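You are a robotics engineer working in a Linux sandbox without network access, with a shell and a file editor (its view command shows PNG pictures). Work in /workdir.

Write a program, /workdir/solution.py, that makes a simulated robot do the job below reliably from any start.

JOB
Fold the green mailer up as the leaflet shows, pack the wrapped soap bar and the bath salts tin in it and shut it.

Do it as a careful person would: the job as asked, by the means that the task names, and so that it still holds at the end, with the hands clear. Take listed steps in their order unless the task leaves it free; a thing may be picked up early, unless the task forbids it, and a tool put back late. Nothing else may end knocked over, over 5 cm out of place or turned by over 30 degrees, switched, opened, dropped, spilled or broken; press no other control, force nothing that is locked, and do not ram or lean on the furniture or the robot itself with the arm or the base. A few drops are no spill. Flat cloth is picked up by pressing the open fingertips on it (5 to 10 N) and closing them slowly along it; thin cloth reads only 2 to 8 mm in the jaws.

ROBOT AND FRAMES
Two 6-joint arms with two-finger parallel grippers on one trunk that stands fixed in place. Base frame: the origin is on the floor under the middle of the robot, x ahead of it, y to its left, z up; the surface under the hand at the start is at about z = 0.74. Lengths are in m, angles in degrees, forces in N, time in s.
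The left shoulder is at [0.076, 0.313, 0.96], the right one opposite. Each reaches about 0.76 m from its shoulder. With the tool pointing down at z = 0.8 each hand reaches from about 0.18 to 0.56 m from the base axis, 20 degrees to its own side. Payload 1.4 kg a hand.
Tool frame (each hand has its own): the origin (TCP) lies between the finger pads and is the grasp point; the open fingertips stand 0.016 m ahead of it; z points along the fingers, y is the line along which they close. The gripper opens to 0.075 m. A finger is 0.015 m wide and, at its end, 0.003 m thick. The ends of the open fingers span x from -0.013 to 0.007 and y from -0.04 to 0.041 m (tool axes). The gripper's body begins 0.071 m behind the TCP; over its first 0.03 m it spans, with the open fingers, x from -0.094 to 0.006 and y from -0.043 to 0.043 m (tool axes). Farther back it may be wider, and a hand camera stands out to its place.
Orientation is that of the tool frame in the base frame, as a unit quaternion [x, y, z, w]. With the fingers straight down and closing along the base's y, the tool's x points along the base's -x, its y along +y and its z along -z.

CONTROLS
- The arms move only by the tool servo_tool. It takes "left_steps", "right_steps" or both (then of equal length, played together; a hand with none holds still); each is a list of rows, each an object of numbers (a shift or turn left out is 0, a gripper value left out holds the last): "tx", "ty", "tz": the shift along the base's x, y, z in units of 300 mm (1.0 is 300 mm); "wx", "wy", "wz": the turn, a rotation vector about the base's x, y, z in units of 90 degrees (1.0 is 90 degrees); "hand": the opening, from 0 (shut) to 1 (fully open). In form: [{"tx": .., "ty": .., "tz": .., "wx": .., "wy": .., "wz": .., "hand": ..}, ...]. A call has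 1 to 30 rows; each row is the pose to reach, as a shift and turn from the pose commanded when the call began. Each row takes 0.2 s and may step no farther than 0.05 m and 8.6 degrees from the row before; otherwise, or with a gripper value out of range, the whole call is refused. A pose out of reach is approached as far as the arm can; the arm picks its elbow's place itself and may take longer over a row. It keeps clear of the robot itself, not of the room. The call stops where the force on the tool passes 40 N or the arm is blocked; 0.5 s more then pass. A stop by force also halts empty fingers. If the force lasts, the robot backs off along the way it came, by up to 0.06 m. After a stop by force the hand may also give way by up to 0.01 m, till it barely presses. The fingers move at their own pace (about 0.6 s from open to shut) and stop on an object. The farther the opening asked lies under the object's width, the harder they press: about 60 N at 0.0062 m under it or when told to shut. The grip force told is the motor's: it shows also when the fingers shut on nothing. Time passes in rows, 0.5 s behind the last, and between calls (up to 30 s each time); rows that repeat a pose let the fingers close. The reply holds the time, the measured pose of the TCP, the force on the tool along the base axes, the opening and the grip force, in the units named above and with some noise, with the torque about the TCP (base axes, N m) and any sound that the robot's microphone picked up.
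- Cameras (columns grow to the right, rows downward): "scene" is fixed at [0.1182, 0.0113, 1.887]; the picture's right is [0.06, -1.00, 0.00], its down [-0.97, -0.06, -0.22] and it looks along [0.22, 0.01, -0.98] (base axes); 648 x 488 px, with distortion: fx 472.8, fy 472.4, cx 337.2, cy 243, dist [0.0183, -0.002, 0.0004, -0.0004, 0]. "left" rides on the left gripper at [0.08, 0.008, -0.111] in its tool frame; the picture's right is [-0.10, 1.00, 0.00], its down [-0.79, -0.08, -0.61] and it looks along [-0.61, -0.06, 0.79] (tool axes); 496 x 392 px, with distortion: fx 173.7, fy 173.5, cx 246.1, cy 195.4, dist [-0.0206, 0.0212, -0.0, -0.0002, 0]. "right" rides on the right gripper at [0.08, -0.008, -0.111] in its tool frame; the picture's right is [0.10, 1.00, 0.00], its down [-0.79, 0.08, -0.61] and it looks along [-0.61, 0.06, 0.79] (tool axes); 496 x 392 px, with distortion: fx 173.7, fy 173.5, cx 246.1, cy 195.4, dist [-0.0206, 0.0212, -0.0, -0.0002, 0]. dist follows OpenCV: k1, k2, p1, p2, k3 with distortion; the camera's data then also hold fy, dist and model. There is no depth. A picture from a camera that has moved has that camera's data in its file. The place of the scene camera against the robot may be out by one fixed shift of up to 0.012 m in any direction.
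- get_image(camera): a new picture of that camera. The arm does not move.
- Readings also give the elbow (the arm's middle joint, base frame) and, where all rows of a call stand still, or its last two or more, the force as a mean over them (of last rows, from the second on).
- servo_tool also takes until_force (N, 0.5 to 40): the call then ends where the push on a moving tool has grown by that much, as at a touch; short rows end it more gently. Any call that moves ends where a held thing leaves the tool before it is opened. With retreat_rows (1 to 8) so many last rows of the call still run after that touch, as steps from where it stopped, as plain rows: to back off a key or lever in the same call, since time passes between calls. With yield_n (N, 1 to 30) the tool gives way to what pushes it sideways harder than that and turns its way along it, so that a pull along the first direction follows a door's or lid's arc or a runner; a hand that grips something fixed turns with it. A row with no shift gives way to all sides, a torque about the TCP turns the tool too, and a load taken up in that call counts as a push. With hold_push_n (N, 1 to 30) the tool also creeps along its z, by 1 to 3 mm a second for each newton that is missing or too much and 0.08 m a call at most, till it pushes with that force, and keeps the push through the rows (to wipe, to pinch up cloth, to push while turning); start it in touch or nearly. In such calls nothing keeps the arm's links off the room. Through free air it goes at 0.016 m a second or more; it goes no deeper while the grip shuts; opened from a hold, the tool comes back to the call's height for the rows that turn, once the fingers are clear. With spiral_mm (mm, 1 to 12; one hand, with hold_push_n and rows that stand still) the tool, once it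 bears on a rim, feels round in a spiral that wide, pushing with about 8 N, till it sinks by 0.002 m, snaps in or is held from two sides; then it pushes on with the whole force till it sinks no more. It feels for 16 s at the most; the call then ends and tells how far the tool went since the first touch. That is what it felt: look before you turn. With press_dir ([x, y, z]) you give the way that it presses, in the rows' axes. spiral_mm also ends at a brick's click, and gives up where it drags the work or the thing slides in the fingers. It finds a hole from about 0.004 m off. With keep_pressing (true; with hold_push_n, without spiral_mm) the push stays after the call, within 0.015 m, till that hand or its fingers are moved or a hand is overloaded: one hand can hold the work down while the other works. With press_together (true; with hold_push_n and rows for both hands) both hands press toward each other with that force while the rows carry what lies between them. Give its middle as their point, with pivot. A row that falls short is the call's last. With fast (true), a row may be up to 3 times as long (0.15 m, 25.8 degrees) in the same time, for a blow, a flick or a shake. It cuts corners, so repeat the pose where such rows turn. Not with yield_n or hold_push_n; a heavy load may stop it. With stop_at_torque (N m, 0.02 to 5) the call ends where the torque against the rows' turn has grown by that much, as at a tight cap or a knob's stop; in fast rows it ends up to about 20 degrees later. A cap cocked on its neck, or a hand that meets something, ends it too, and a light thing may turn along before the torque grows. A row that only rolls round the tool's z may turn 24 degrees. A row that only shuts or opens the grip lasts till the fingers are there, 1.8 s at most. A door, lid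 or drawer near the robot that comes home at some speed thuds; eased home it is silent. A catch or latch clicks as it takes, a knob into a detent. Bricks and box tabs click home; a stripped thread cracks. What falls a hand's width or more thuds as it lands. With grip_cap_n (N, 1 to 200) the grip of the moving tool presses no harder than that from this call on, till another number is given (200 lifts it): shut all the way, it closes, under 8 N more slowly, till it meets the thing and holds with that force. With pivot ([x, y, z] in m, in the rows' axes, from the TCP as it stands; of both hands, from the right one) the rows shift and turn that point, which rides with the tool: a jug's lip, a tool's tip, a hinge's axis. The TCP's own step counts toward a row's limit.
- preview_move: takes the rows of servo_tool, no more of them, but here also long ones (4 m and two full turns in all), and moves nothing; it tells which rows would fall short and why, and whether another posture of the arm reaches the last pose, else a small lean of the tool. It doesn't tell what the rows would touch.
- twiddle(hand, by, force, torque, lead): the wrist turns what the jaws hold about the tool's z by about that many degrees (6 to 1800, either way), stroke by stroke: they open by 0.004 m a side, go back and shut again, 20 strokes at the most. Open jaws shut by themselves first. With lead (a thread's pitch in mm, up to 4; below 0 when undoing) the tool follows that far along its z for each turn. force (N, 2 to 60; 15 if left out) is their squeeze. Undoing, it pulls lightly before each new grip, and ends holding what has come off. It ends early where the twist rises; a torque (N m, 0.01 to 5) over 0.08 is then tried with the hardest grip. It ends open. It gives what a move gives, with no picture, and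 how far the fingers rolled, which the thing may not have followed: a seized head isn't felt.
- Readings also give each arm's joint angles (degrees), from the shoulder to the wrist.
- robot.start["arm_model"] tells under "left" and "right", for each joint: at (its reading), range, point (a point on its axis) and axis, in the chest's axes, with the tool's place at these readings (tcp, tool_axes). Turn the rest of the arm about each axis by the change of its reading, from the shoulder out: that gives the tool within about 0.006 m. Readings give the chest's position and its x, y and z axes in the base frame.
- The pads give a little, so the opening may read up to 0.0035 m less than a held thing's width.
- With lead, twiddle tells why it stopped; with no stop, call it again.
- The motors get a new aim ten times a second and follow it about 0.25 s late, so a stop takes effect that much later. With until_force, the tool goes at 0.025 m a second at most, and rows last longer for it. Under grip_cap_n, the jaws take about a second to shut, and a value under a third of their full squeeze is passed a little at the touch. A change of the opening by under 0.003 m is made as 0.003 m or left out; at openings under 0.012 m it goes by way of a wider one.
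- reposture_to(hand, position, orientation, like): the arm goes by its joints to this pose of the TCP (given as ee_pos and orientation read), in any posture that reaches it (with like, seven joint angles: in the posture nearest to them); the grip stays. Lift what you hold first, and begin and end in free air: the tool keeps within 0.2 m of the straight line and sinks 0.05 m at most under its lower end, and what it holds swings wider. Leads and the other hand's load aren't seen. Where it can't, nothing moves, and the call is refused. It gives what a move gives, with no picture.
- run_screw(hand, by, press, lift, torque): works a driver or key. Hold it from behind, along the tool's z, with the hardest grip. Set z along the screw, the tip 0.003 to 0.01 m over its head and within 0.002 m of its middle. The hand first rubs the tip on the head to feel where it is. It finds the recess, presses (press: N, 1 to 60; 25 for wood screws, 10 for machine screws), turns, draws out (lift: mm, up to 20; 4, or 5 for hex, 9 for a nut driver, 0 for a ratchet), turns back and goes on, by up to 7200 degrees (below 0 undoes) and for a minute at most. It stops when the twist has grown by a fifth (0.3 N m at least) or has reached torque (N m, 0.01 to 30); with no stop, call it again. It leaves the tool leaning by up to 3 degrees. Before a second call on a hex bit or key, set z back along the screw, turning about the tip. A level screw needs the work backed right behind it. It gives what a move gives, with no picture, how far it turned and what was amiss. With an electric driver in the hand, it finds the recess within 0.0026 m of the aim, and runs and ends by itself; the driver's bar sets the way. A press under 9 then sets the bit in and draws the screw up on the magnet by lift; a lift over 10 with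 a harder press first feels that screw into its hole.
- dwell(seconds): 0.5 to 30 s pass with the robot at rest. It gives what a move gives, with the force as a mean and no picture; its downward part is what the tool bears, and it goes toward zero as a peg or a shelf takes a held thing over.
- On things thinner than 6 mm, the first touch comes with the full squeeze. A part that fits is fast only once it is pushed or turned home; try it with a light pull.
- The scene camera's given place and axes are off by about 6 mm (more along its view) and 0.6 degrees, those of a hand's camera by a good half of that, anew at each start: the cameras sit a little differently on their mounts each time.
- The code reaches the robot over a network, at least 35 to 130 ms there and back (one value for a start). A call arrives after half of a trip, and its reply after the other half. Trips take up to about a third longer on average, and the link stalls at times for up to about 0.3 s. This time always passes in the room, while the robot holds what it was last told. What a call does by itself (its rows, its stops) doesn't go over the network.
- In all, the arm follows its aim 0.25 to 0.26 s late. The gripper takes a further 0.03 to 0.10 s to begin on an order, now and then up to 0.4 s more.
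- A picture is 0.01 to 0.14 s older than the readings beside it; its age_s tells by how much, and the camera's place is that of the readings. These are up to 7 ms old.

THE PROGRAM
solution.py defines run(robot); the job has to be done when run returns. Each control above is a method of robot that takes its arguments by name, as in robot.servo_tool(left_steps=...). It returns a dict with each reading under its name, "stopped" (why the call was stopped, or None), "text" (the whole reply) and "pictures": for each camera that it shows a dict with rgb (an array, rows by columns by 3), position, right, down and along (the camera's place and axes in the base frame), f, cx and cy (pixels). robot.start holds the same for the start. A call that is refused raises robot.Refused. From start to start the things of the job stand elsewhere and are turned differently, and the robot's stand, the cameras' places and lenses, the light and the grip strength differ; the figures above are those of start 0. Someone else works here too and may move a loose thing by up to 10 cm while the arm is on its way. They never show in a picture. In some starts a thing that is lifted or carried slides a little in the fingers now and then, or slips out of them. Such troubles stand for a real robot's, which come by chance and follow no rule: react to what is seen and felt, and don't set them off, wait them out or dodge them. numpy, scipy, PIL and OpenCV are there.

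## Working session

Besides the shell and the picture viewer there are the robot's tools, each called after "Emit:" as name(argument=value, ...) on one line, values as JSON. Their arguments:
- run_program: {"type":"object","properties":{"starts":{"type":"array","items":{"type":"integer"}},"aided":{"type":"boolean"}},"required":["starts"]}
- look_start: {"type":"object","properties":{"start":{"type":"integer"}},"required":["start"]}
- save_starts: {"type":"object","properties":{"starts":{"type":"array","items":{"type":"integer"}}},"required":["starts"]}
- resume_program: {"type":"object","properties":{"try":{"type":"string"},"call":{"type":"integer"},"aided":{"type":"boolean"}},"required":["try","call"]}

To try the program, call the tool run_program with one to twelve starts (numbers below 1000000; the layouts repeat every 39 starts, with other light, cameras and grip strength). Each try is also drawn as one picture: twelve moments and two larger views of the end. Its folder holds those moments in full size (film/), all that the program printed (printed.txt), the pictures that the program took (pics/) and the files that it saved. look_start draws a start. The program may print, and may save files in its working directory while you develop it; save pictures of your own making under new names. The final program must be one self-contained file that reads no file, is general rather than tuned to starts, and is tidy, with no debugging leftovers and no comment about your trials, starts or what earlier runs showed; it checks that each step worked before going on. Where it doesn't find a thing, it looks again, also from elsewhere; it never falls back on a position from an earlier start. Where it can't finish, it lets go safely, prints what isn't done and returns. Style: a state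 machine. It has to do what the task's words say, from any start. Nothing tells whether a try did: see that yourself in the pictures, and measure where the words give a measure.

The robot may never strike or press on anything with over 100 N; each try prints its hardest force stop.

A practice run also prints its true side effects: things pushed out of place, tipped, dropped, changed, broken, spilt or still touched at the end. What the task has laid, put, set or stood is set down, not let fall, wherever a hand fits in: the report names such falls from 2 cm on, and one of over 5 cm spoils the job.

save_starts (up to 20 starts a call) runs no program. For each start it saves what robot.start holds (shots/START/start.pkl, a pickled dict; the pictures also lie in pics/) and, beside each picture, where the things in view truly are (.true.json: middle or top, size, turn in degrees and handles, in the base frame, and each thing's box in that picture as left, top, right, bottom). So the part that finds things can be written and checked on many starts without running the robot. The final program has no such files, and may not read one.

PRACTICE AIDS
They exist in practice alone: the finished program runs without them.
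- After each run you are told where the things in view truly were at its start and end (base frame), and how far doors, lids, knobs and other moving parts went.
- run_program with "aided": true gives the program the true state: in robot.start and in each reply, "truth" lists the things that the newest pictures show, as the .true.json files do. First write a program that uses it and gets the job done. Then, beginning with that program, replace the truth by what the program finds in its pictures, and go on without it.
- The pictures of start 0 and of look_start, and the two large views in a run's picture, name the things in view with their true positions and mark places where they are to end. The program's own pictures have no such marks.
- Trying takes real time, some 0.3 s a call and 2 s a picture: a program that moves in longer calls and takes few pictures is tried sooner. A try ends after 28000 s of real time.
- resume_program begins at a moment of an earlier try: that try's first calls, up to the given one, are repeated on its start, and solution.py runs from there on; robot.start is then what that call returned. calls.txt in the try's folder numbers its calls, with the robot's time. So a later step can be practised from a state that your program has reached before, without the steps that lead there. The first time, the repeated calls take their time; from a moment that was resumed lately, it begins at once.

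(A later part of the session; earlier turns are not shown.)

```bash
cd /workdir && ls && wc -l src/*.py && cat src/a_geo.py src/b_cam.py src/c_arm.py src/d_rig.py
```

```text
exp
last
lg
mk.py
pics
runs
shots
solution.py
src
start0
tmp
  106 src/a_geo.py
   53 src/b_cam.py
  113 src/c_arm.py
  143 src/d_rig.py
  103 src/e_model.py
  153 src/f_see.py
   65 src/g_job.py
   94 src/h_fold.py
  101 src/i_walls.py
  931 total
import numpy as np
import cv2
from scipy.optimize import least_squares
from scipy.spatial.transform import Rotation

TABLE = 0.740                 # height of the table top
CARD = 0.002                  # thickness of the board
SIDES = ('left', 'right')
UP = np.array([0.0, 0.0, 1.0])
DOWN = np.diag([-1.0, 1.0, -1.0])      # fingers straight down, camera toward the robot


class Trouble(Exception):
    """A step did not work."""


# ---------------------------------------------------------------- geometry

def vec(*a):
    return np.array(a, float)


def mm(*a):
    return np.array(a, float) / 1000


def unit(v):
    return np.asarray(v, float) / (np.linalg.norm(v) + 1e-12)


def skew(a):
    return np.array([[0, -a[2], a[1]], [a[2], 0, -a[0]], [-a[1], a[0], 0]], float)


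def spin(w):
    """Rotation matrix of a rotation vector."""
    return cv2.Rodrigues(np.asarray(w, float))[0]


def rotvec(R):
    return Rotation.from_matrix(R).as_rotvec()


def turn(axis, degrees):
    return spin(unit(axis) * np.radians(degrees))


def rx(degrees):
    return turn((1, 0, 0), degrees)


def ry(degrees):
    return turn((0, 1, 0), degrees)


def rz(degrees):
    return turn((0, 0, 1), degrees)


def wrap(degrees):
    return (degrees + 180) % 360 - 180


def heading(v):
    return np.degrees(np.arctan2(v[1], v[0]))


def aim(z, x):
    """The tool's axes with the fingers along z and the camera side toward x."""
    z = unit(z)
    x = unit(np.asarray(x, float) - z * np.dot(x, z))
    return np.column_stack([x, np.cross(z, x), z])


class Pose:
    """A rigid transform; pose @ pose chains them, pose(points) maps points."""

    def __init__(self, t=(0, 0, 0), R=None):
        self.t = np.array(t, float)
        self.R = np.eye(3) if R is None else R

    def __matmul__(self, other):
        return Pose(self.R @ other.t + self.t, self.R @ other.R)

    def __call__(self, points):
        return points @ self.R.T + self.t

    def inverse(self):
        return Pose(-self.R.T @ self.t, self.R.T)

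    def nudged(self, x):
        """Shifted by x[:3] and turned about its origin by x[3:], in the outer axes."""
        return Pose(self.t + x[:3], spin(x[3:]) @ self.R)

    def minus(self, other):
        return np.r_[self.t - other.t, rotvec(self.R @ other.R.T)]


def sin(degrees):
    return np.sin(np.radians(degrees))


def cos(degrees):
    return np.cos(np.radians(degrees))


# ---------------------------------------------------------------- pictures

class View:
    """A picture with its lens and its camera's pose."""

    def __init__(self, picture, name):
        self.name = name
        self.rgb = picture['rgb']
        self.h, self.w = self.rgb.shape[:2]
        axes = np.column_stack([picture['right'], picture['down'], picture['along']])
        self.told = Pose(picture['position'], Rotation.from_matrix(axes).as_matrix())
        self.pose = self.told
        self.f = vec(picture['f'], picture.get('fy', picture['f']))
        self.c = vec(picture['cx'], picture['cy'])
        self.k = np.array(picture.get('dist', np.zeros(5)), float)
        self.colour = self.rgb.astype(np.float32)
        soft = cv2.GaussianBlur(self.colour, (0, 0), 0.7)
        self.soft = soft
        self.green = (soft[..., 1] - (soft[..., 0] + soft[..., 2]) / 2) / (soft.sum(-1) + 30)

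    def lens(self, P):
        z = np.maximum(P[..., 2], 1e-3)
        x, y = np.clip(P[..., 0] / z, -2.2, 2.2), np.clip(P[..., 1] / z, -2.2, 2.2)
        r2, k = x * x + y * y, self.k
        g = 1 + r2 * (k[0] + r2 * (k[1] + r2 * k[4]))
        u = x * g + 2 * k[2] * x * y + k[3] * (r2 + 2 * x * x)
        v = y * g + k[2] * (r2 + 2 * y * y) + 2 * k[3] * x * y
        return np.stack([u, v], -1) * self.f + self.c

    def project(self, points, pose=None):
        pose = pose or self.pose
        return self.lens((points - pose.t) @ pose.R)

    def inside(self, uv, border=0):
        return (uv >= border).all(-1) & (uv <= vec(self.w, self.h) - 1 - border).all(-1)

    def rays(self, uv):
        K = np.array([[self.f[0], 0, self.c[0]], [0, self.f[1], self.c[1]], [0, 0, 1]])
        flat = cv2.undistortPointsIter(np.asarray(uv, float).reshape(-1, 1, 2), K, self.k, None, None,
                                       (cv2.TERM_CRITERIA_COUNT, 20, 0)).reshape(-1, 2)
        return np.column_stack([flat, np.ones(len(flat))]) @ self.pose.R.T

    def on_level(self, uv, z):
        rays = self.rays(uv)
        return self.pose.t + rays * ((z - self.pose.t[2]) / rays[:, 2])[:, None]


def sample(image, uv):
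    """The image's values at an array of places of shape (rows, columns, 2)."""
    uv = uv.astype(np.float32)
    return cv2.remap(image, uv[..., 0], uv[..., 1], cv2.INTER_LINEAR, borderMode=cv2.BORDER_REPLICATE)


# ---------------------------------------------------------------- the arms

JOINTS = [0, 1, 3, 4, 5, 6]                       # the joints that exist, of the seven that are read
STIFFNESS = vec(80, 80, 80, 10, 10, 10)           # N m per radian
PLAY = np.radians([0.15, 0.04, 0.0, 0.05, 0.15, 0.13])
TIP = Pose(mm(0, 0, 16))                          # the end of the fingers, from the TCP
OPENING = 0.075
BODY_FRONT, BODY_TOP = 0.172, 0.852               # the robot's own platform, which the hands keep clear of
HAND_BALLS = np.array([mm(0, 0, 0, 6), mm(80, 0, -127, 24), mm(-10, 40, -90, 8), mm(-10, -40, -90, 8),
                       mm(-90, 40, -90, 8), mm(-90, -40, -90, 8), mm(-44, 0, -150, 38), mm(-44, 0, -250, 38)])
FINGERS = np.array([mm(x, side * np.interp(z, (0, 20, 40, 55), (2.5, 8, 15, 24)), -z)       # their skin, when shut
                    for z in range(0, 56, 2) for side in (-1, 1)
                    for x in np.linspace(np.interp(z, (0, 20, 40, 55), (-7, -26, -47, -72)), 6, 12)])


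class Arm:
    """One arm's kinematics, and the difference between where it is read to be and where it is."""

    def __init__(self, name, start):
        model, chest = start['arm_model'][name], np.array(start['chest position'])
        self.name = name
        self.side = 1 if name == 'left' else -1
        self.at = np.radians(model['at'])[JOINTS]
        self.range = np.radians(model['range'])[JOINTS]
        self.points = np.array(model['point'])[JOINTS] + chest
        self.axes = np.array([unit(a) for a in np.array(model['axis'])[JOINTS]])
        self.cross = [skew(a) for a in self.axes]
        self.cross2 = [K @ K for K in self.cross]
        self.tcp = Pose(np.array(model['tcp']) + chest,
                        Rotation.from_matrix(np.transpose(model['tool_axes'])).as_matrix())
        self.ordered = self.reading(start)
        self.q = self.solve(self.ordered, self.at)[0]
        self.told_mount = self.ordered.inverse() @ View(start['pictures'][name], name).told
        self.lag = np.zeros(6)
        self.opening = start[name + '_width']
        self.errors = np.zeros(16)                # joint zeros, camera mount, sag
        self.tip_in_camera = self.told_mount.inverse() @ TIP

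    def reading(self, reply):
        return Pose(reply[self.name + '_ee_pos'], Rotation.from_quat(reply[self.name + '_orientation']).as_matrix())

    def chain(self, q):
        """The TCP's pose, and each joint's point and axis."""
        R, t, points, axes = np.eye(3), np.zeros(3), np.zeros((6, 3)), np.zeros((6, 3))
        sines, cosines = np.sin(q - self.at), np.cos(q - self.at)
        for i in range(6):
            points[i], axes[i] = R @ self.points[i] + t, R @ self.axes[i]
            R = R @ (np.eye(3) + sines[i] * self.cross[i] + (1 - cosines[i]) * self.cross2[i])
            t = points[i] - R @ self.points[i]
        return Pose(t, R) @ self.tcp, points, axes

    def solve(self, goal, q):
        """Joint angles near q that put the TCP at the goal, and by how far they miss it."""
        q = q.copy()
        for _ in range(50):
            pose, points, axes = self.chain(q)
            miss = np.r_[goal.t - pose.t, 0.2 * cv2.Rodrigues(goal.R @ pose.R.T)[0].ravel()]
            if np.linalg.norm(miss) < 2e-5:
                break
            J = np.vstack([np.cross(axes, pose.t - points).T, 0.2 * axes.T])
            step = np.linalg.solve(J.T @ J + 1e-6 * np.eye(6), J.T @ miss)
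            q += step * min(1, 0.3 / np.abs(step).max())
            q = np.clip(q, self.range[:, 0] - 0.5, self.range[:, 1] + 0.5)
            q[2] = max(q[2], 0.0)
        return q, np.linalg.norm(miss)

    def weight(self, q):
        """The share of a full load that gravity puts on each joint."""
        pose, points, axes = self.chain(q)
        centres = np.array([(points[1] + points[2]) / 2, (points[2] + points[3]) / 2, points[4], pose(mm(-45, 0, -100))])
        masses = vec(1.5, 1.0, 0.7, 0.6)
        torque = [axes[j] @ np.cross(masses[k:] @ (centres[k:] - points[j]), -9.8 * UP)
                  for j, k in enumerate((0, 0, 1, 2, 3, 3))]
        return np.array(torque) / vec(1, 6, 4, 1, 1, 1)

    def slack(self, q, errors):
        """True joint angles less those that are read."""
        return errors[:6] + self.weight(q) * np.r_[0, np.radians([0.15, 0.8, 0.4, 0.8]) + errors[12:], 0]

    def mount(self, errors):
        return self.told_mount.nudged(errors[6:12])

    def camera_pose(self, q, lag, errors=None):
        errors = self.errors if errors is None else errors
        return self.chain(q + self.slack(q, errors) - PLAY * lag)[0] @ self.mount(errors)

    def tip_pose(self, q=None):
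        """Where the fingertips truly are."""
        return self.camera_pose(self.q if q is None else q, self.lag) @ self.tip_in_camera

    def angles_for(self, tip, q):
        """The readings at which the fingertips truly stand at this pose, and the room left to the joints' ends."""
        goal = tip @ (self.mount(self.errors) @ self.tip_in_camera).inverse()
        true, miss = self.solve(goal, q + self.errors[:6])
        q = true - self.slack(true, self.errors)
        room = np.degrees(np.minimum(q - self.range[:, 0], self.range[:, 1] - q).min())
        balls = tip(HAND_BALLS[:, :3]) - HAND_BALLS[:, 3:]
        clear = np.maximum(balls[:, 0] - BODY_FRONT, balls[:, 2] - BODY_TOP).min()
        return q, (min(room, clear * 1000) if miss < 1e-3 else -90.0)

    def order_for(self, q, lag):
        """The order that leaves the joints at q, when each comes there in the sense of lag."""
        load = self.weight(q)
        friction = vec(0.30, 0.27, 0.0, 0.48, 0.58, 0.58) + vec(0, 0.58, 0.63, 0.25, 0.9, 0) * np.abs(load)
        droop = vec(0, 0.06, 0.04, 0.3, 1.1, 0) * load
        return q + np.radians(friction * lag - droop)

    def give(self, q, force):
        """The joint orders beyond the arm's place that make the fingertips push with this force."""
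        pose, points, axes = self.chain(q)
        return np.cross(axes, pose(TIP.t) - points) @ force / STIFFNESS


# ---------------------------------------------------------------- moving

class Key:
    """A pose of the fingertips on a path, with the opening (m) and the push (N) to have there."""

    def __init__(self, t, R, grip=None, push=(0, 0, 0), wait=0, speed=None):
        self.pose = Pose(t, R)
        self.grip, self.push, self.wait, self.speed = grip, np.array(push, float), wait, speed


class Rig:
    """Both arms, moved by the true place of their fingertips, and the cameras."""

    def __init__(self, robot):
        self.robot = robot
        self.reply = robot.start
        self.arms = {name: Arm(name, robot.start) for name in SIDES}
        self.keys = {name: self.here(name) for name in SIDES}
        self.scene_pose = View(robot.start['pictures']['scene'], 'scene').told
        self.clicks = 0

    def tip(self, name):
        return self.arms[name].tip_pose()

    def here(self, name):
        pose = self.tip(name)
        return Key(pose.t, pose.R)

    def width(self, name):
        return self.reply[name + '_width']

    def look(self, name):
        view = View(self.robot.get_image(camera=name)['pictures'][name], name)
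        if name == 'scene':
            view.pose = self.scene_pose
        else:
            arm = self.arms[name]
            view.q, view.lag = arm.solve(view.told @ arm.told_mount.inverse(), arm.q)[0], arm.lag.copy()
            view.pose = arm.camera_pose(view.q, view.lag)
        return view

    def rows(self, paths, speed):
        """The paths cut into rows of 0.2 s: for each hand a list of (pose, grip, push)."""
        rows = {name: [] for name in paths}
        last = {name: self.keys[name] for name in paths}
        for i in range(max(len(path) for path in paths.values())):
            keys = {name: path[min(i, len(path) - 1)] for name, path in paths.items()}
            steps = {name: keys[name].pose.minus(last[name].pose) for name in paths}
            pace = 0.2 * min(key.speed or speed for key in keys.values())
            count = max(max(np.linalg.norm(s[:3]) / pace, np.linalg.norm(s[3:]) / min(0.12, 8 * pace))
                        for s in steps.values())
            count, wait = max(1, int(np.ceil(count))), max(key.wait for key in keys.values())
            for name, key in keys.items():
                for k in [*range(1, count + 1), *[count] * wait]:
                    share = k / count
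                    rows[name].append((last[name].pose.nudged(steps[name] * share), key.grip,
                                       last[name].push + (key.push - last[name].push) * share))
            last = keys
        return rows

    def room(self, name, keys, q=None):
        """The least room (degrees) that the joints have to their ends at these keys."""
        arm, least = self.arms[name], 90.0
        q = arm.q if q is None else q
        for key in keys:
            q, room = arm.angles_for(key.pose, q)
            least = min(least, room)
        return least

    def orders(self, name, rows):
        """TCP orders for these rows, with the joints' friction and the push allowed for."""
        arm = self.arms[name]
        q, lag, orders = arm.q, arm.lag.copy(), []
        for pose, grip, push in rows:
            new, room = arm.angles_for(pose, q)
            if room < 1.5:
                raise Trouble(f'the {name} hand cannot reach {np.round(pose.t, 3)}')
            moving = np.abs(new - q) > 3e-4
            lag = np.where(moving, np.sign(new - q), lag)
            q = np.where(moving, new, q)
            orders.append((arm.chain(arm.order_for(new, lag) + arm.give(new, push))[0], grip))
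        arm.lag = lag
        return orders

    def move(self, speed=0.15, settle=1, squeeze=None, **paths):
        """Takes the hands through their keys together; squeeze (N) caps their grip from now on."""
        paths = {name: path if isinstance(path, list) else [path] for name, path in paths.items()}
        rows = self.rows(paths, speed)
        orders = {name: self.orders(name, r + r[-1:] * settle) for name, r in rows.items()}
        for name, path in paths.items():
            self.keys[name] = path[-1]
        self.send(orders, {'grip_cap_n': squeeze} if squeeze else {})

    def trim(self, name, ways=np.eye(3), tolerance=0.0015, most=0.012):
        """Orders the hand beyond its last key, along these directions, till the fingertips have got there."""
        key, extra = self.keys[name], np.zeros(3)
        for _ in range(3):
            miss = (ways @ (key.pose.t - self.tip(name).t)) @ ways
            if np.linalg.norm(miss) < tolerance:
                break
            extra += 0.8 * miss
            extra *= min(1, most / np.linalg.norm(extra))
            self.move(**{name: Key(key.pose.t + extra, key.pose.R, push=key.push)})

    def wait(self, seconds):
        self.take(self.robot.dwell(seconds=seconds))

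    def send(self, orders, options):
        split = {name: [] for name in orders}
        last = {name: self.arms[name].ordered for name in orders}
        for row in zip(*orders.values()):
            steps = [pose.minus(last[name]) for name, (pose, _) in zip(orders, row)]
            count = int(max(max(np.linalg.norm(s[:3]) / 0.048, np.linalg.norm(s[3:]) / 0.145) for s in steps)) + 1
            for name, step, (pose, grip) in zip(orders, steps, row):
                split[name] += [(last[name].nudged(step * k / count), grip) for k in range(1, count + 1)]
                last[name] = pose
        total = len(next(iter(split.values())))
        for first in range(0, total, 30):
            call = dict(options)
            for name, rows in split.items():
                arm, steps = self.arms[name], []
                for pose, grip in rows[first:first + 30]:
                    step = pose.minus(arm.ordered) / np.repeat([0.3, np.pi / 2], 3)
                    steps.append(dict(zip(('tx', 'ty', 'tz', 'wx', 'wy', 'wz'), map(float, step))))
                    if grip is not None:
                        steps[-1]['hand'] = float(np.clip(grip / OPENING, 0, 1))
                call[name + '_steps'] = steps
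                arm.ordered = pose
            self.take(self.robot.servo_tool(**call))
            short = 'out of reach' in self.reply['text']
            if self.reply['stopped'] or short:
                for name in split:
                    self.arms[name].ordered = self.arms[name].reading(self.reply)
                    self.keys[name] = self.here(name)
                raise Trouble(f"a move was stopped: {self.reply['stopped'] or 'out of reach'}")

    def take(self, reply):
        self.reply = reply
        self.clicks += reply['text'].lower().count('click')
        for arm in self.arms.values():
            arm.q = arm.solve(arm.reading(reply), np.radians(reply[arm.name + '_joint angles'])[JOINTS])[0]
```

```bash
cd /workdir && cat src/e_model.py src/g_job.py src/h_fold.py
```

```text
# ---------------------------------------------------------------- the mailer's shape

def _panels():
    """The flat blank in mm, x to the right and y toward the lid.

    For each panel: the panel it hangs on, a point of its crease, the crease's axis, its outline.
    """
    ear = [(88.4, 58.5), (137, 58.5), (139.5, 61), (139.5, 101), (115, 114.5), (88.4, 116.5)]
    notch = [(-10.5, -117.6), (-7.4, -110.2), (0, -107.1), (7.4, -110.2), (10.5, -117.6)]
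    corner = [(77.7, 227.3), (77.7, 263), (76, 271.5), (71.2, 279), (64, 283.8), (55.5, 285.5)]
    panels = {
        'base': (None, None, None, [(-90.8, -56), (90.8, -56), (90.8, 56), (-90.8, 56)]),
        'front': ('base', (0, -56), (-1, 0), [(-88.4, -56), (-88.4, -117.6), *notch, (88.4, -117.6), (88.4, -56)]),
        'back': ('base', (0, 56), (1, 0), [(-88.4, 56), (88.4, 56), (88.4, 118), (-88.4, 118)]),
        'lid': ('back', (0, 118), (1, 0), [(-82.6, 118), (82.6, 118), (82.6, 227.3), (-82.6, 227.3)]),
        'tuck': ('lid', (0, 227.3), (1, 0), corner + [(-x, y) for x, y in corner[::-1]])}
    for side, s in (('R', 1), ('L', -1)):
        for name, parent, x, outline in (
                ('outer', 'base', 90.8, [(90.8, -56), (152.8, -56), (152.8, 56), (90.8, 56)]),
                ('top', 'outer' + side, 152.8, [(152.8, -53.6), (157.6, -53.6), (157.6, 53.6), (152.8, 53.6)]),
                ('inner', 'top' + side, 157.6, [(157.6, -53.6), (217, -50.5), (217, 50.5), (157.6, 53.6)]),
                ('earF', 'front', 88.4, [(x, -y) for x, y in ear[::-1]]),
                ('earB', 'back', 88.4, ear),
                ('wing', 'lid', 82.6, [(82.6, 122), (95, 124), (110, 134), (124, 150), (135.5, 167), (135.5, 204),
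                                       (82.6, 223.5)])):
            panels[name + side] = (parent, (s * x, 0), (0, -s), [(s * a, b) for a, b in outline[::s]])
    return panels


PANELS = _panels()
NAMES = list(PANELS)
OUTLINE = {name: np.array([mm(x, y, 0) for x, y in panel[3]]) for name, panel in PANELS.items()}


def _along(outline, step):
    """Points along an outline, and its direction at each."""
    points, ways = [], []
    for a, b in zip(outline, np.roll(outline, -1, 0)):
        count = max(1, int(np.linalg.norm(b - a) / step))
        points += [a + (b - a) * (k + 0.5) / count for k in range(count)]
        ways += [unit(b - a)] * count
    return np.array(points), np.array(ways)


_RIMS = [_along(OUTLINE[name], 0.005) for name in NAMES]
RIM, RIM_WAY = (np.vstack(part) for part in zip(*_RIMS))
RIM_PANEL = np.concatenate([np.full(len(points), i) for i, (points, _) in enumerate(_RIMS)])
FINE_OUTLINE = {name: np.array([a + (b - a) * k / 4 for a, b in zip(Q, np.roll(Q, -1, 0)) for k in range(4)])
                for name, Q in OUTLINE.items()}


class Mailer:
    """The mailer's pose and the angle of each crease, in degrees from flat."""

    def __init__(self, pose, angles=None):
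        self.pose = pose
        self.angles = {name: 0.0 for name in NAMES[1:]} | (angles or {})
        self.panels = {'base': pose}
        for name, (parent, point, axis, _) in list(PANELS.items())[1:]:
            R, point = turn((*axis, 0), self.angles[name]), mm(*point, 0)
            self.panels[name] = self.panels[parent] @ Pose(point - R @ point, R)

    @staticmethod
    def lying(x, y, yaw, angles=None):
        return Mailer(Pose((x, y, TABLE + CARD / 2), rz(yaw)), angles)

    @property
    def yaw(self):
        return heading(self.pose.R[:, 0])

    def folded(self, **angles):
        return Mailer(self.pose, self.angles | angles)

    def at(self, x, y, z=0.0, panel='base'):
        """The place of a point given in mm in a panel's flat coordinates."""
        return self.panels[panel](mm(x, y, z))

    def way(self, x, y, z=0.0, panel='base'):
        return self.panels[panel].R @ vec(x, y, z)

    def pierced(self, panel, points):
        """How far (mm) these points reach through a panel from its outer face."""
        local = self.panels[panel].inverse()(points)
        hull = cv2.convexHull(OUTLINE[panel][:, :2].astype(np.float32))[:, 0]
        edge, to = np.roll(hull, -1, 0) - hull, local[:, None, :2] - hull
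        within = (edge[:, 0] * to[..., 1] >= edge[:, 1] * to[..., 0]).all(1)
        return 1000 * (local[within, 2].max(initial=0) + CARD / 2)

    def rim(self, chosen=slice(None)):
        R = np.array([self.panels[name].R for name in NAMES])[RIM_PANEL[chosen]]
        t = np.array([self.panels[name].t for name in NAMES])[RIM_PANEL[chosen]]
        return np.einsum('nij,nj->ni', R, RIM[chosen]) + t, np.einsum('nij,nj->ni', R, RIM_WAY[chosen])

    def silhouette(self, view, names=NAMES):
        mask = np.zeros((view.h, view.w), np.uint8)
        for name in names:
            points = (view.pose.inverse() @ self.panels[name])(FINE_OUTLINE[name])
            points = points[points[:, 2] > 0.01]
            if len(points) > 2:
                cv2.fillPoly(mask, [np.round(view.lens(points) * 16).astype(np.int32)], 1, shift=4)
        return mask


# ---------------------------------------------------------------- the job

HAND = {-1: 'left', 1: 'right'}
LETTER = {-1: 'L', 1: 'R'}
FRONT_PLAN = {10: (22, 6, 90, 40, -108), 45: (30, 16, 90, 40, -108), 90: (36, 25, 95, 42, -108),
              125: (42, 30, 105, 62, -106)}
FRONT_EAR_PLAN = {0: (20, 25, 90, 131, -72), 35: (25, 22, 90, 131, -80), 80: (50, 8, 80, 130, -95),
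                  150: (38, -15, 80, 128, -74)}
BACK_EAR_PLAN = {0: (65, -5, 0, 126, 90), 80: (45, 30, 0, 128, 99), 150: (25, 53, 0, 128, 79)}
BACK_PLAN = {0: (72, 0, 0, 78, 90)}
CREASE = 0.8                  # a crease's stiffness, in N m per radian and metre
YIELD, SET = 15.0, 0.6        # a crease keeps about this share of what it is bent beyond this angle
CREASE_LENGTH = {name: np.ptp(OUTLINE[name] @ vec(*PANELS[name][2], 0)) for name in NAMES[1:]}


def steps(first, last, size):
    return np.linspace(first, last, max(1, int(np.ceil(abs(last - first) / size))) + 1)


def between(table, at):
    """The row of a table of rows by number, interpolated."""
    return [np.interp(at, list(table), column) for column in np.transpose(list(table.values()))]


def hand_axes(yaw, out=0.0, roll=0.0):
    """Fingers down with the camera on the side opposite the heading yaw; out tilts them toward that heading."""
    return rz(yaw) @ ry(-out) @ rx(roll) @ DOWN


class Job:
    def __init__(self, robot):
        self.rig = Rig(robot)
        self.box = None

    def park_key(self, name, grip=None):
        side = self.rig.arms[name].side
        return Key((0.27, side * 0.36, 0.95), hand_axes(-side * 25), grip)

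    def park(self, *names, grip=None):
        self.rig.move(speed=0.2, settle=1, **{name: self.park_key(name, grip) for name in names or SIDES})

    def survey(self):
        rig = self.rig
        self.park(grip=OPENING)
        views = [rig.look(name) for name in ('scene', *SIDES)]
        blank, score = search_blank(views)
        note('search', blank.pose.t, blank.yaw, score)
        shots = []
        for name in SIDES:
            side = rig.arms[name].side
            for x, y, z, yaw, out, roll in ((0.33, 0.10, 0.92, -20, 0, 0), (0.30, 0.02, 0.86, 10, 20, -15),
                                            (0.40, 0.02, 0.87, -50, 15, 15), (0.36, -0.03, 0.86, -90, 25, 0),
                                            (0.28, 0.04, 0.85, -100, -5, -15), (0.38, 0.12, 0.85, -110, 10, 25),
                                            (0.35, 0.14, 0.85, -45, -10, -10)):
                rig.move(speed=0.2, settle=2, **{name: Key((x, side * y, z), hand_axes(side * yaw, out, side * roll))})
                shots.append(rig.look(name))
            self.park(name)
        self.box = calibrate(rig, blank, shots)
        scene = rig.look('scene')
        if locate_camera(scene, self.box, (16, 10, 5, 3, 3)) is not None:
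            rig.scene_pose = scene.pose
        note('blank', self.box.pose.t, self.box.yaw, 'scene', scene.pose.minus(scene.told))
        return shots


    # ------------------------------------------------------------ hand poses about the mailer

    def axes(self, s, lean):
        """The axes of the hand on side s, for lean = (outward, toward the robot, twist).

        Upright and untwisted, the fingers close across the mailer's width and the camera is toward the robot;
        twisted by 90 degrees, the camera is on the hand's own side.
        """
        return self.box.pose.R @ rx(lean[1]) @ ry(s * lean[0]) @ rz(s * lean[2]) @ aim(-UP, (0, -1, 0))

    def key(self, s, x, y, z, lean, grip=0.0, **more):
        """A key at a place given in mm in the mailer's axes, with x counted toward the hand's own side."""
        return Key(self.box.at(s * x, y, z), self.axes(s, lean), grip, **more)

    def go(self, s, keys, **more):
        self.rig.move(**{HAND[s]: keys}, **more)

    def ready(self, s, grip=0.0):
        return self.key(s, 215, -30, 150, (25, 10, 45), grip)

    @staticmethod
    def backed(key, by):
        """The key drawn back along the fingers."""
        return Key(key.pose(vec(0, 0, -by)), key.pose.R, key.grip)

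    @staticmethod
    def raised(key, by):
        return Key(key.pose.t + by * UP, key.pose.R, key.grip)

    def pin(self, s, x, y, lean, force, via=()):
        """Holds the base down with the shut fingers."""
        self.go(s, [*via, self.key(s, x, y, 40, lean), self.key(s, x, y, 12, lean),
                    self.key(s, x, y, 3, lean, speed=0.04), self.key(s, x, y, 1, lean, push=-force * UP, wait=1)])

    def let_up(self, s):
        """The keys that take the pressing fingers off without dragging what they press on."""
        pose = self.rig.tip(HAND[s])
        return [Key(pose.t, pose.R, push=self.rig.keys[HAND[s]].push / 3), Key(pose.t + 0.015 * UP, pose.R)]

    # ------------------------------------------------------------ folding

    def tip_up(self, s, panel, edge, normal, lean, stages, force):
        """Bends an edge up off the table by friction: the overhanging fingers push against it and rise quickly.

        stages are the creases' angles on the way.
        """
        box, R = self.box, self.axes(s, lean)
        out = box.way(*unit((s * normal[0], normal[1], 0)))

        def key(point, gap, push=0.0, down=0.0, speed=0.03, wait=0):
            return Key(point + out * gap / 1000, R, 0.0, -push * out - down * UP, wait, speed)

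        now = box.at(s * edge[0], edge[1], 0, panel)
        below = (now[2] - TABLE - 0.002) * UP
        foot, path = now - below, [box.folded(**stage).at(s * edge[0], edge[1], 0, panel) - below for stage in stages]
        gap = 2 + 1000 * below[2] * 0.3
        self.go(s, [key(foot + 0.06 * UP, gap + 9, speed=None), key(foot + 0.012 * UP, gap + 9, speed=0.1),
                    key(foot, gap + 8), key(foot, gap + 8, 0, 3)])
        self.go(s, [key(foot, 2, force, 3), key(foot, 2, force, 0.5, wait=1)])
        self.go(s, [*[key(point, 2, force, speed=0.07) for point in path], key(path[-1], 2, force, wait=1),
                    key(path[-1], 6, speed=0.1), key(path[-1], 30, speed=0.1)])

    def on_face(self, s, panel, plan, angle, rest, gap=0.0, speed=0.06):
        """The key at which the shut fingers hold a panel at this angle by its outer face.

        plan gives, for some angles, the hand's lean and the point of the panel that the fingertips bear on.
        """
        bent = self.box.folded(**{panel: angle})
        *lean, x, y = between(plan, angle)
        _, crease, axis, outline = PANELS[panel]
        lever = abs(np.cross((*axis, 0), mm(s * x, y, 0) - mm(*crease, 0))[2])
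        sprung = np.clip(angle - rest, 0, YIELD + (1 - SET) * (angle - YIELD)) if angle > 0 else 0
        force = CREASE * CREASE_LENGTH[panel] * np.radians(sprung) / lever
        R = self.axes(s, lean)
        gap += bent.pierced(panel, Pose(bent.at(s * x, y, 0, panel), R)(FINGERS))
        return Key(bent.at(s * x, y, -gap, panel), R, 0.0, force * bent.way(0, 0, 1, panel), speed=speed)

    def press_over(self, s, panel, plan, start, end, hold):
        """With the fingers behind a panel: folds it from start to end, holds it, and lets it spring back gently."""
        rest, sprung_to = self.box.angles[panel], SET * (end - YIELD) - 10
        self.go(s, [self.on_face(s, panel, plan, a, rest) for a in steps(start, end, 8)])
        self.rig.trim(HAND[s], self.box.folded(**{panel: end}).way(0, 0, 1, panel)[None])
        self.peek(s, f'pressed {panel} {end}')
        self.rig.wait(hold)
        back = [self.on_face(s, panel, plan, a, sprung_to + 22, speed=0.09) for a in steps(end, sprung_to, 10)]
        self.go(s, [*back, self.backed(back[-1], 0.07)])

    def fold(self, s, panel, plan, end, hold):
        """Reaches behind a panel that stands off the table and folds it to this angle."""
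        rest = self.box.angles[panel]
        behind = self.on_face(s, panel, plan, rest - 6, rest, gap=8)
        start = self.raised(behind, 0.07) if behind.pose.R[2, 2] < -0.7 else self.backed(behind, 0.07)
        self.go(s, [start, behind], settle=0)
        self.press_over(s, panel, plan, rest - 6, end, hold)
```

```bash
cd /workdir && cat src/i_walls.py exp/dev.py exp/ops.py mk.py exp/e60.py; cat lg last
```

```text
    # ------------------------------------------------------------ the front and back walls

    def on_wing(self, back, lid, wing, grip, force=0.0, low=0.0, out=0.0, **more):
        """The key at which the right hand has the lid's right wing between its fingers."""
        box, slant = self.box.folded(back=back, lid=lid, wingR=wing), -18
        R = aim(box.way(-cos(slant), sin(slant), 0, 'wingR'), box.way(0, -1, 0, 'wingR'))
        return Key(box.at(94 + out * cos(slant), 178 - out * sin(slant), -low, 'wingR'), R, grip,
                   force * box.way(0, 0, 1, 'back'), **more)

    def fold_back_wall(self):
        """Takes the raised lid by its wing and folds the back wall over with it, the lid staying upright."""
        lid, key = self.box.angles['lid'], self.on_wing
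        self.go(1, [key(0, lid, 42, 0.046, low=16, out=out, speed=speed)
                    for out, speed in ((90, None), (45, 0.08), (3, 0.05))])
        self.go(1, [key(3, lid + 5, 37, 0.02, low=5, speed=0.04), key(5, lid + 10, 30, 0.006, speed=0.04)])
        self.go(1, key(5, lid + 10, 30, 0.0, wait=5), squeeze=40)
        self.peek(1, 'gripped')
        self.go(1, [key(a, lid + 12, 26, 0.0, 0.8) for a in steps(10, 55, 10)] +
                [key(a, np.interp(a, (55, 160), (lid + 12, -68)), 22, 0.0, np.interp(a, (140, 160), (2, 3.5)))
                 for a in steps(63, 160, 10)], speed=0.08)
        self.rig.trim('right', self.box.folded(back=160).way(0, 0, 1, 'back')[None])
        self.peek(1, 'back over')
        self.rig.wait(12)
        self.go(1, [key(a, np.interp(a, (88, 160), (-24, -68)), np.interp(a, (88, 160), (0, 22)), 0.0,
                        np.interp(a, (88, 160), (0, 2))) for a in steps(150, 88, 10)], speed=0.08)
        self.go(1, [key(88, -24, 0, 0.04, wait=3), key(88, -24, 5, 0.04, out=70)])
        self.go(1, [self.key(1, 220, 60, 150, (50, 0, 20)), self.ready(1)])

    def fold_front_wall(self):
        """Pushes the raised front wall up by its edge, then over by its face."""
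        box, rest = self.box, self.box.angles['front']

        def key(angle, gap, push=0.0, down=0.0, lift=0.0, speed=0.04):
            edge = box.folded(front=angle).at(40, -117.6, 0, 'front')
            return Key(edge + box.way(0, -gap / 1000) + (lift - 0.008) * UP, self.axes(1, between(FRONT_PLAN, angle)[:3]),
                       0.0, push * box.way(0, 1, 0.5 * (angle > rest)) - down * UP, speed=speed)

        self.go(1, [key(rest, 10, lift=0.07, speed=None), key(rest, 10, lift=0.02, speed=0.08), key(rest, 10),
                    key(rest, 10, 0, 1), key(rest, 2, 3, 1), key(rest, 2, 3)])
        self.go(1, [key(a, 2, np.interp(a, (40, 60), (3, 2.5))) for a in steps(rest, 60, 5)])
        self.peek(1, '60')
        self.press_over(1, 'front', FRONT_PLAN, 70, 150, 10)

    def touch_up(self, s, panel, plan):
        """Pushes a wall that leans outward upright."""
        rest = self.box.angles[panel]
        behind = self.on_face(s, panel, plan, rest - 4, rest, gap=7)
        start = self.backed(behind, 0.07)
        self.go(s, [start, behind, *[self.on_face(s, panel, plan, a, rest - 12) for a in (rest, 97)]])
        self.rig.trim(HAND[s], self.box.way(0, 1)[None], most=0.006)
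        self.peek(s, 'touch up')
        self.go(s, [behind, start])

    # ------------------------------------------------------------ the side walls

    def on_flap(self, s, outer, top, inner, reach, side, force, opening=0.0, off=3.5, **more):
        """The key at which one finger bears on the inner wall, reach mm from its crease, with these creases' angles."""
        letter = LETTER[s]
        box = self.box.folded(**{'outer' + letter: outer, 'top' + letter: top, 'inner' + letter: inner})
        R = self.axes(s, (side, 12, 0))
        out = R[:, 1] * np.sign(R[:, 1] @ box.way(s, 0))
        way = unit(box.way(0, 0, 1, 'top' + letter) + box.way(0, 0, 1, 'inner' + letter))
        return Key(box.at(s * (157.6 + reach), -8, -off, 'inner' + letter) + out * opening / 2000, R, opening / 1000,
                   force * way, **more)

    def roll_side(self, s):
        """Slides under the raised flap, stands the outer wall up and rolls the inner wall in over the ears."""
        def flap(*a, **more):
            return self.on_flap(s, *a, **more)

        self.go(s, [self.key(s, 245, -20, 60, (30, 10, 0)), self.key(s, 236, -8, 14, (54, 10, 0)),
                    *[self.key(s, x, -8, z, (54, 10, 0), speed=0.05) for x, z in ((230, 4), (200, 3), (170, 4))]])
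        self.go(s, [flap(15, 10, 42, 11, 52, 1.5), flap(35, 10, 40, 11, 45, 1.5), flap(55, 10, 35, 11, 38, 1.5),
                    flap(75, 10, 32, 10, 32, 1.5), flap(91, 12, 28, 10, 28, 1.5)], speed=0.06)
        self.peek(s, 'outer up')
        self.go(s, flap(91, 35, 28, 10, 24, 3.5, 28, wait=2), speed=0.04)
        self.peek(s, '35')
        self.go(s, flap(91, 65, 28, 10, 18, 4, 28, off=2.5), speed=0.04)
        self.peek(s, '65')
        self.go(s, flap(91, 92, 28, 10, 10, 4, 28, off=1.5), speed=0.04)
        self.peek(s, '92')
        self.go(s, flap(90, 90, 45, 22, 5, 3, 28, off=1), speed=0.04)
        self.peek(s, '135')
        self.go(s, [flap(90, 90, 60, 32, 2, 2.5, 28, off=1), flap(90, 90, 75, 40, 0, 2, 22, off=1)], speed=0.04)
        self.peek(s, 'rolled')
        self.go(s, self.key(s, 88.4, -8, 18, (0, 12, 0), wait=6), squeeze=12)
        self.peek(s, 'pinched')

    def fold_ears(self, s):
        self.fold(s, 'earB' + LETTER[s], BACK_EAR_PLAN, 155, 5)
        self.go(s, [self.key(s, 220, 20, 130, (35, 10, 45)), self.ready(s)])
        self.fold(s, 'earF' + LETTER[s], FRONT_EAR_PLAN, 158, 5)
        self.go(s, self.ready(s))

    def change_pin(self, s):
        """The hand on side s takes over holding the base down."""
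        lean = (8, 12, 0)
        self.go(-s, [*self.let_up(-s), self.key(-s, 52, -32, 100, lean), self.ready(-s)])
        self.pin(s, 48, -18, lean, 16, [self.key(s, 52, -32, 110, lean)])
import pickle, builtins, base64, time, zlib
np.set_printoptions(precision=4, suppress=True, linewidth=220)
def note(*a):
    with open('log.txt','a') as f: builtins.print(*a,file=f)
TNAME={'front wall':'front','back wall':'back','lid':'lid','tuck flap':'tuck'}
for _s,_n in (('right','R'),('left','L')):
    for _a,_b in (('outer wall','outer'),('wall top','top'),('inner wall','inner'),('front ear','earF'),('back ear','earB'),('lid wing','wing')): TNAME[f'{_s} {_a}']=_b+_n
class Spy:
    """dev: counts calls, keeps the truth"""
    def __init__(s,robot,start=None,n=0): s.r=robot; s.start=start or robot.start; s.n=n; s.truth={}; s.fresh={}; s.Refused=robot.Refused
    def __getattr__(s,k):
        if k.startswith('__') or k=='r': raise AttributeError(k)
        def f(**kw):
            out=getattr(s.r,k)(**kw); s.n+=1
            if k=='servo_tool':
                s.fresh={}
                for l in out['text'].split('\n'):
                    if not l.startswith(('clock','left_','right_','chest','left joints','right joints')): note('   TEXT',s.n,l)
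            for t in out.get('truth',[]) if k=='get_image' else []:
                n=t['name'].replace('green mailer ',''); n=TNAME.get(n,n); s.truth[n]=t; s.fresh[n]=t
            return out
        return f
    def __getstate__(s): return {k:v for k,v in s.__dict__.items() if k not in('r','Refused')}
    def __setstate__(s,d): s.__dict__.update(d)
def tstr(T):
    m=T.get('green mailer'); s=f"M {m['centre']} yaw {m['yaw']} tilt {m['tilt']} " if m else ''
    return s+' '.join(f"{k}={T[k]['now']:.0f}" for k in NAMES if k in T and abs(T[k]['now'])>=0.5)
def tell(job,tag='',cams=('scene',)):
    vs=[job.rig.look(c) for c in cams]; note(f'[{job.rig.robot.n}]',tag,tstr(job.rig.robot.fresh)); return vs
def rep(job,name,tag=''):
    rig=job.rig; e=rig.tip(name).minus(rig.keys[name].pose)
    loc=job.box.pose.inverse()(rig.tip(name).t)*1000 if job.box is not None else ''
    note(f'   [{rig.robot.n}]',tag,name,'tip',np.round(rig.tip(name).t,4),'box',np.round(loc,1),'err',np.round(e[:3]*1000,1),np.round(np.degrees(e[3:]),1),'F',rig.reply[name+'_ft_force'],'w',rig.width(name))
def true_box(job):
    T=job.rig.robot.truth; m=T['green mailer']
    return Mailer.lying(*m['centre'][:2],m['yaw'],{k:T[k]['now'] for k in NAMES[1:] if k in T})
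def _enc(o):
    if type(o).__name__ in ('Pose','Arm','Rig','Key','Mailer','Job','Spy','Edge','Thing'):
        return {'__cls__':type(o).__name__,'d':{k:_enc(v) for k,v in (o.__getstate__() if isinstance(o,Spy) else o.__dict__).items() if k not in('start','views')}}
    if isinstance(o,dict): return {k:_enc(v) for k,v in o.items() if k not in('pictures',)}
    if isinstance(o,(list,tuple)): return type(o)(_enc(v) for v in o)
    return o
def _dec(o):
    if isinstance(o,dict) and '__cls__' in o:
        c=globals()[o['__cls__']]; x=c.__new__(c); x.__dict__.update({k:_dec(v) for k,v in o['d'].items()}); return x
    if isinstance(o,dict): return {k:_dec(v) for k,v in o.items()}
    if isinstance(o,(list,tuple)): return type(o)(_dec(v) for v in o)
    return o
def save(job,tag=''):
    n=job.rig.robot.n; pickle.dump(_enc(job),open(f'state_{n}.pkl','wb')); note(f'SAVED call {n} t={job.rig.reply["clock"]}',tag)
def begin(robot):
    if STATE is None: return Job(Spy(robot))
    job=_dec(pickle.loads(zlib.decompress(base64.b64decode(STATE)))); job.rig.robot.r=robot; job.rig.robot.Refused=robot.Refused; return job
_look=Rig.look
def _look2(self,name):
    v=_look(self,name); n=self.robot.n
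    pickle.dump(dict(name=name,rgb=v.rgb,t=v.pose.t,R=v.pose.R,f=v.f,c=v.c,k=v.k,truth=dict(self.robot.fresh),tips={h:(self.tip(h).t,self.tip(h).R,self.width(h)) for h in SIDES},q={h:self.arms[h].q for h in SIDES}),open(f'view_{n:04d}_{name}.pkl','wb'))
    return v
Rig.look=_look2
def run(robot):
    job=begin(robot)
    try: main(job)
    except Exception:
        import traceback; note(traceback.format_exc())
    save(job,'end')
def true_pose(job):
    T=job.rig.robot.truth; m=T['green mailer']; F=job.rig.robot.fresh
    yaw=m['yaw']
    ax=[(F[k]['pivot'],mm(*p,0)) for k,p in (('outerL',(-90.8,0)),('outerR',(90.8,0))) if k in F]
    if len(ax)==2: yaw=(yaw+yaw+wrap(heading(np.subtract(ax[1][0],ax[0][0]))-yaw))/2
    return Mailer.lying(*m['centre'][:2],yaw).pose
def sync(job,tag='',cams=('scene',)):
    """dev: the box from the truth"""
    vs=tell(job,tag,cams); T=job.rig.robot.truth
    if not hasattr(job,'shift'): job.shift=job.box.pose@true_pose(job).inverse()
    job.box=Mailer(job.shift@true_pose(job),{k:T[k]['now'] for k in NAMES[1:] if k in T}); return vs
def _peek(job,s,tag):
    tell(job,tag,(HAND[s],)); rep(job,HAND[s])
Job.peek=_peek
def obs(job,tag=''):
    sync(job,tag,('left','right','scene'))
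def fine(job,*names): note('     ',' '.join(f"{k}={job.rig.robot.truth[k]['now']}" for k in names))
Job.see=lambda job,tag='': obs(job,tag)
def dry(job,**angles):
    if 'DRY' in globals(): job.box=job.box.folded(**angles)
#!/usr/bin/env python3
"""mk.py exp.py [state.pkl] : builds a development solution.py"""
import sys,glob,base64,zlib,os
src=''.join(open(f).read() for f in sorted(glob.glob('/workdir/src/[a-y]_*.py')))
st='None' if len(sys.argv)<3 else repr(base64.b64encode(zlib.compress(open(sys.argv[2],'rb').read())).decode())
ops=open('/workdir/exp/ops.py').read() if os.path.exists('/workdir/exp/ops.py') else ''
open('/workdir/solution.py','w').write(src+open('/workdir/exp/dev.py').read()+f'\nSTATE={st}\n'+ops+open(sys.argv[1]).read())
compile(open('/workdir/solution.py').read(),'solution.py','exec')
def main(job):
    rig=job.rig; s=-1; sync(job)
    job.roll_side(s); save(job)
    job.go(s,job.key(s,88.4,-8,18,(0,12,0),0.036,wait=4)); job.peek(s,'open')
    job.go(s,[job.key(s,88.4,-25,85,(0,12,0),0.036),job.ready(s)]); obs(job,'free'); save(job)
#!/bin/bash
# lg [n]: logs of the last run(s)
for d in $(ls -d /workdir/runs/* | grep "$(ls -d /workdir/runs/* | tail -1 | sed 's/_start.*//')"); do echo "== $d"; cat $d/log.txt | cut -c1-${1:-230}; done
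#!/bin/bash
# last cols scale [glob] : montage of the last run's pictures
d=$(ls -d /workdir/runs/* | tail -1)
python3 /workdir/tmp/mont.py /workdir/tmp/m.png $1 $2 $(ls $d/pics/${3:-*}.png | tail -${4:-12})
```

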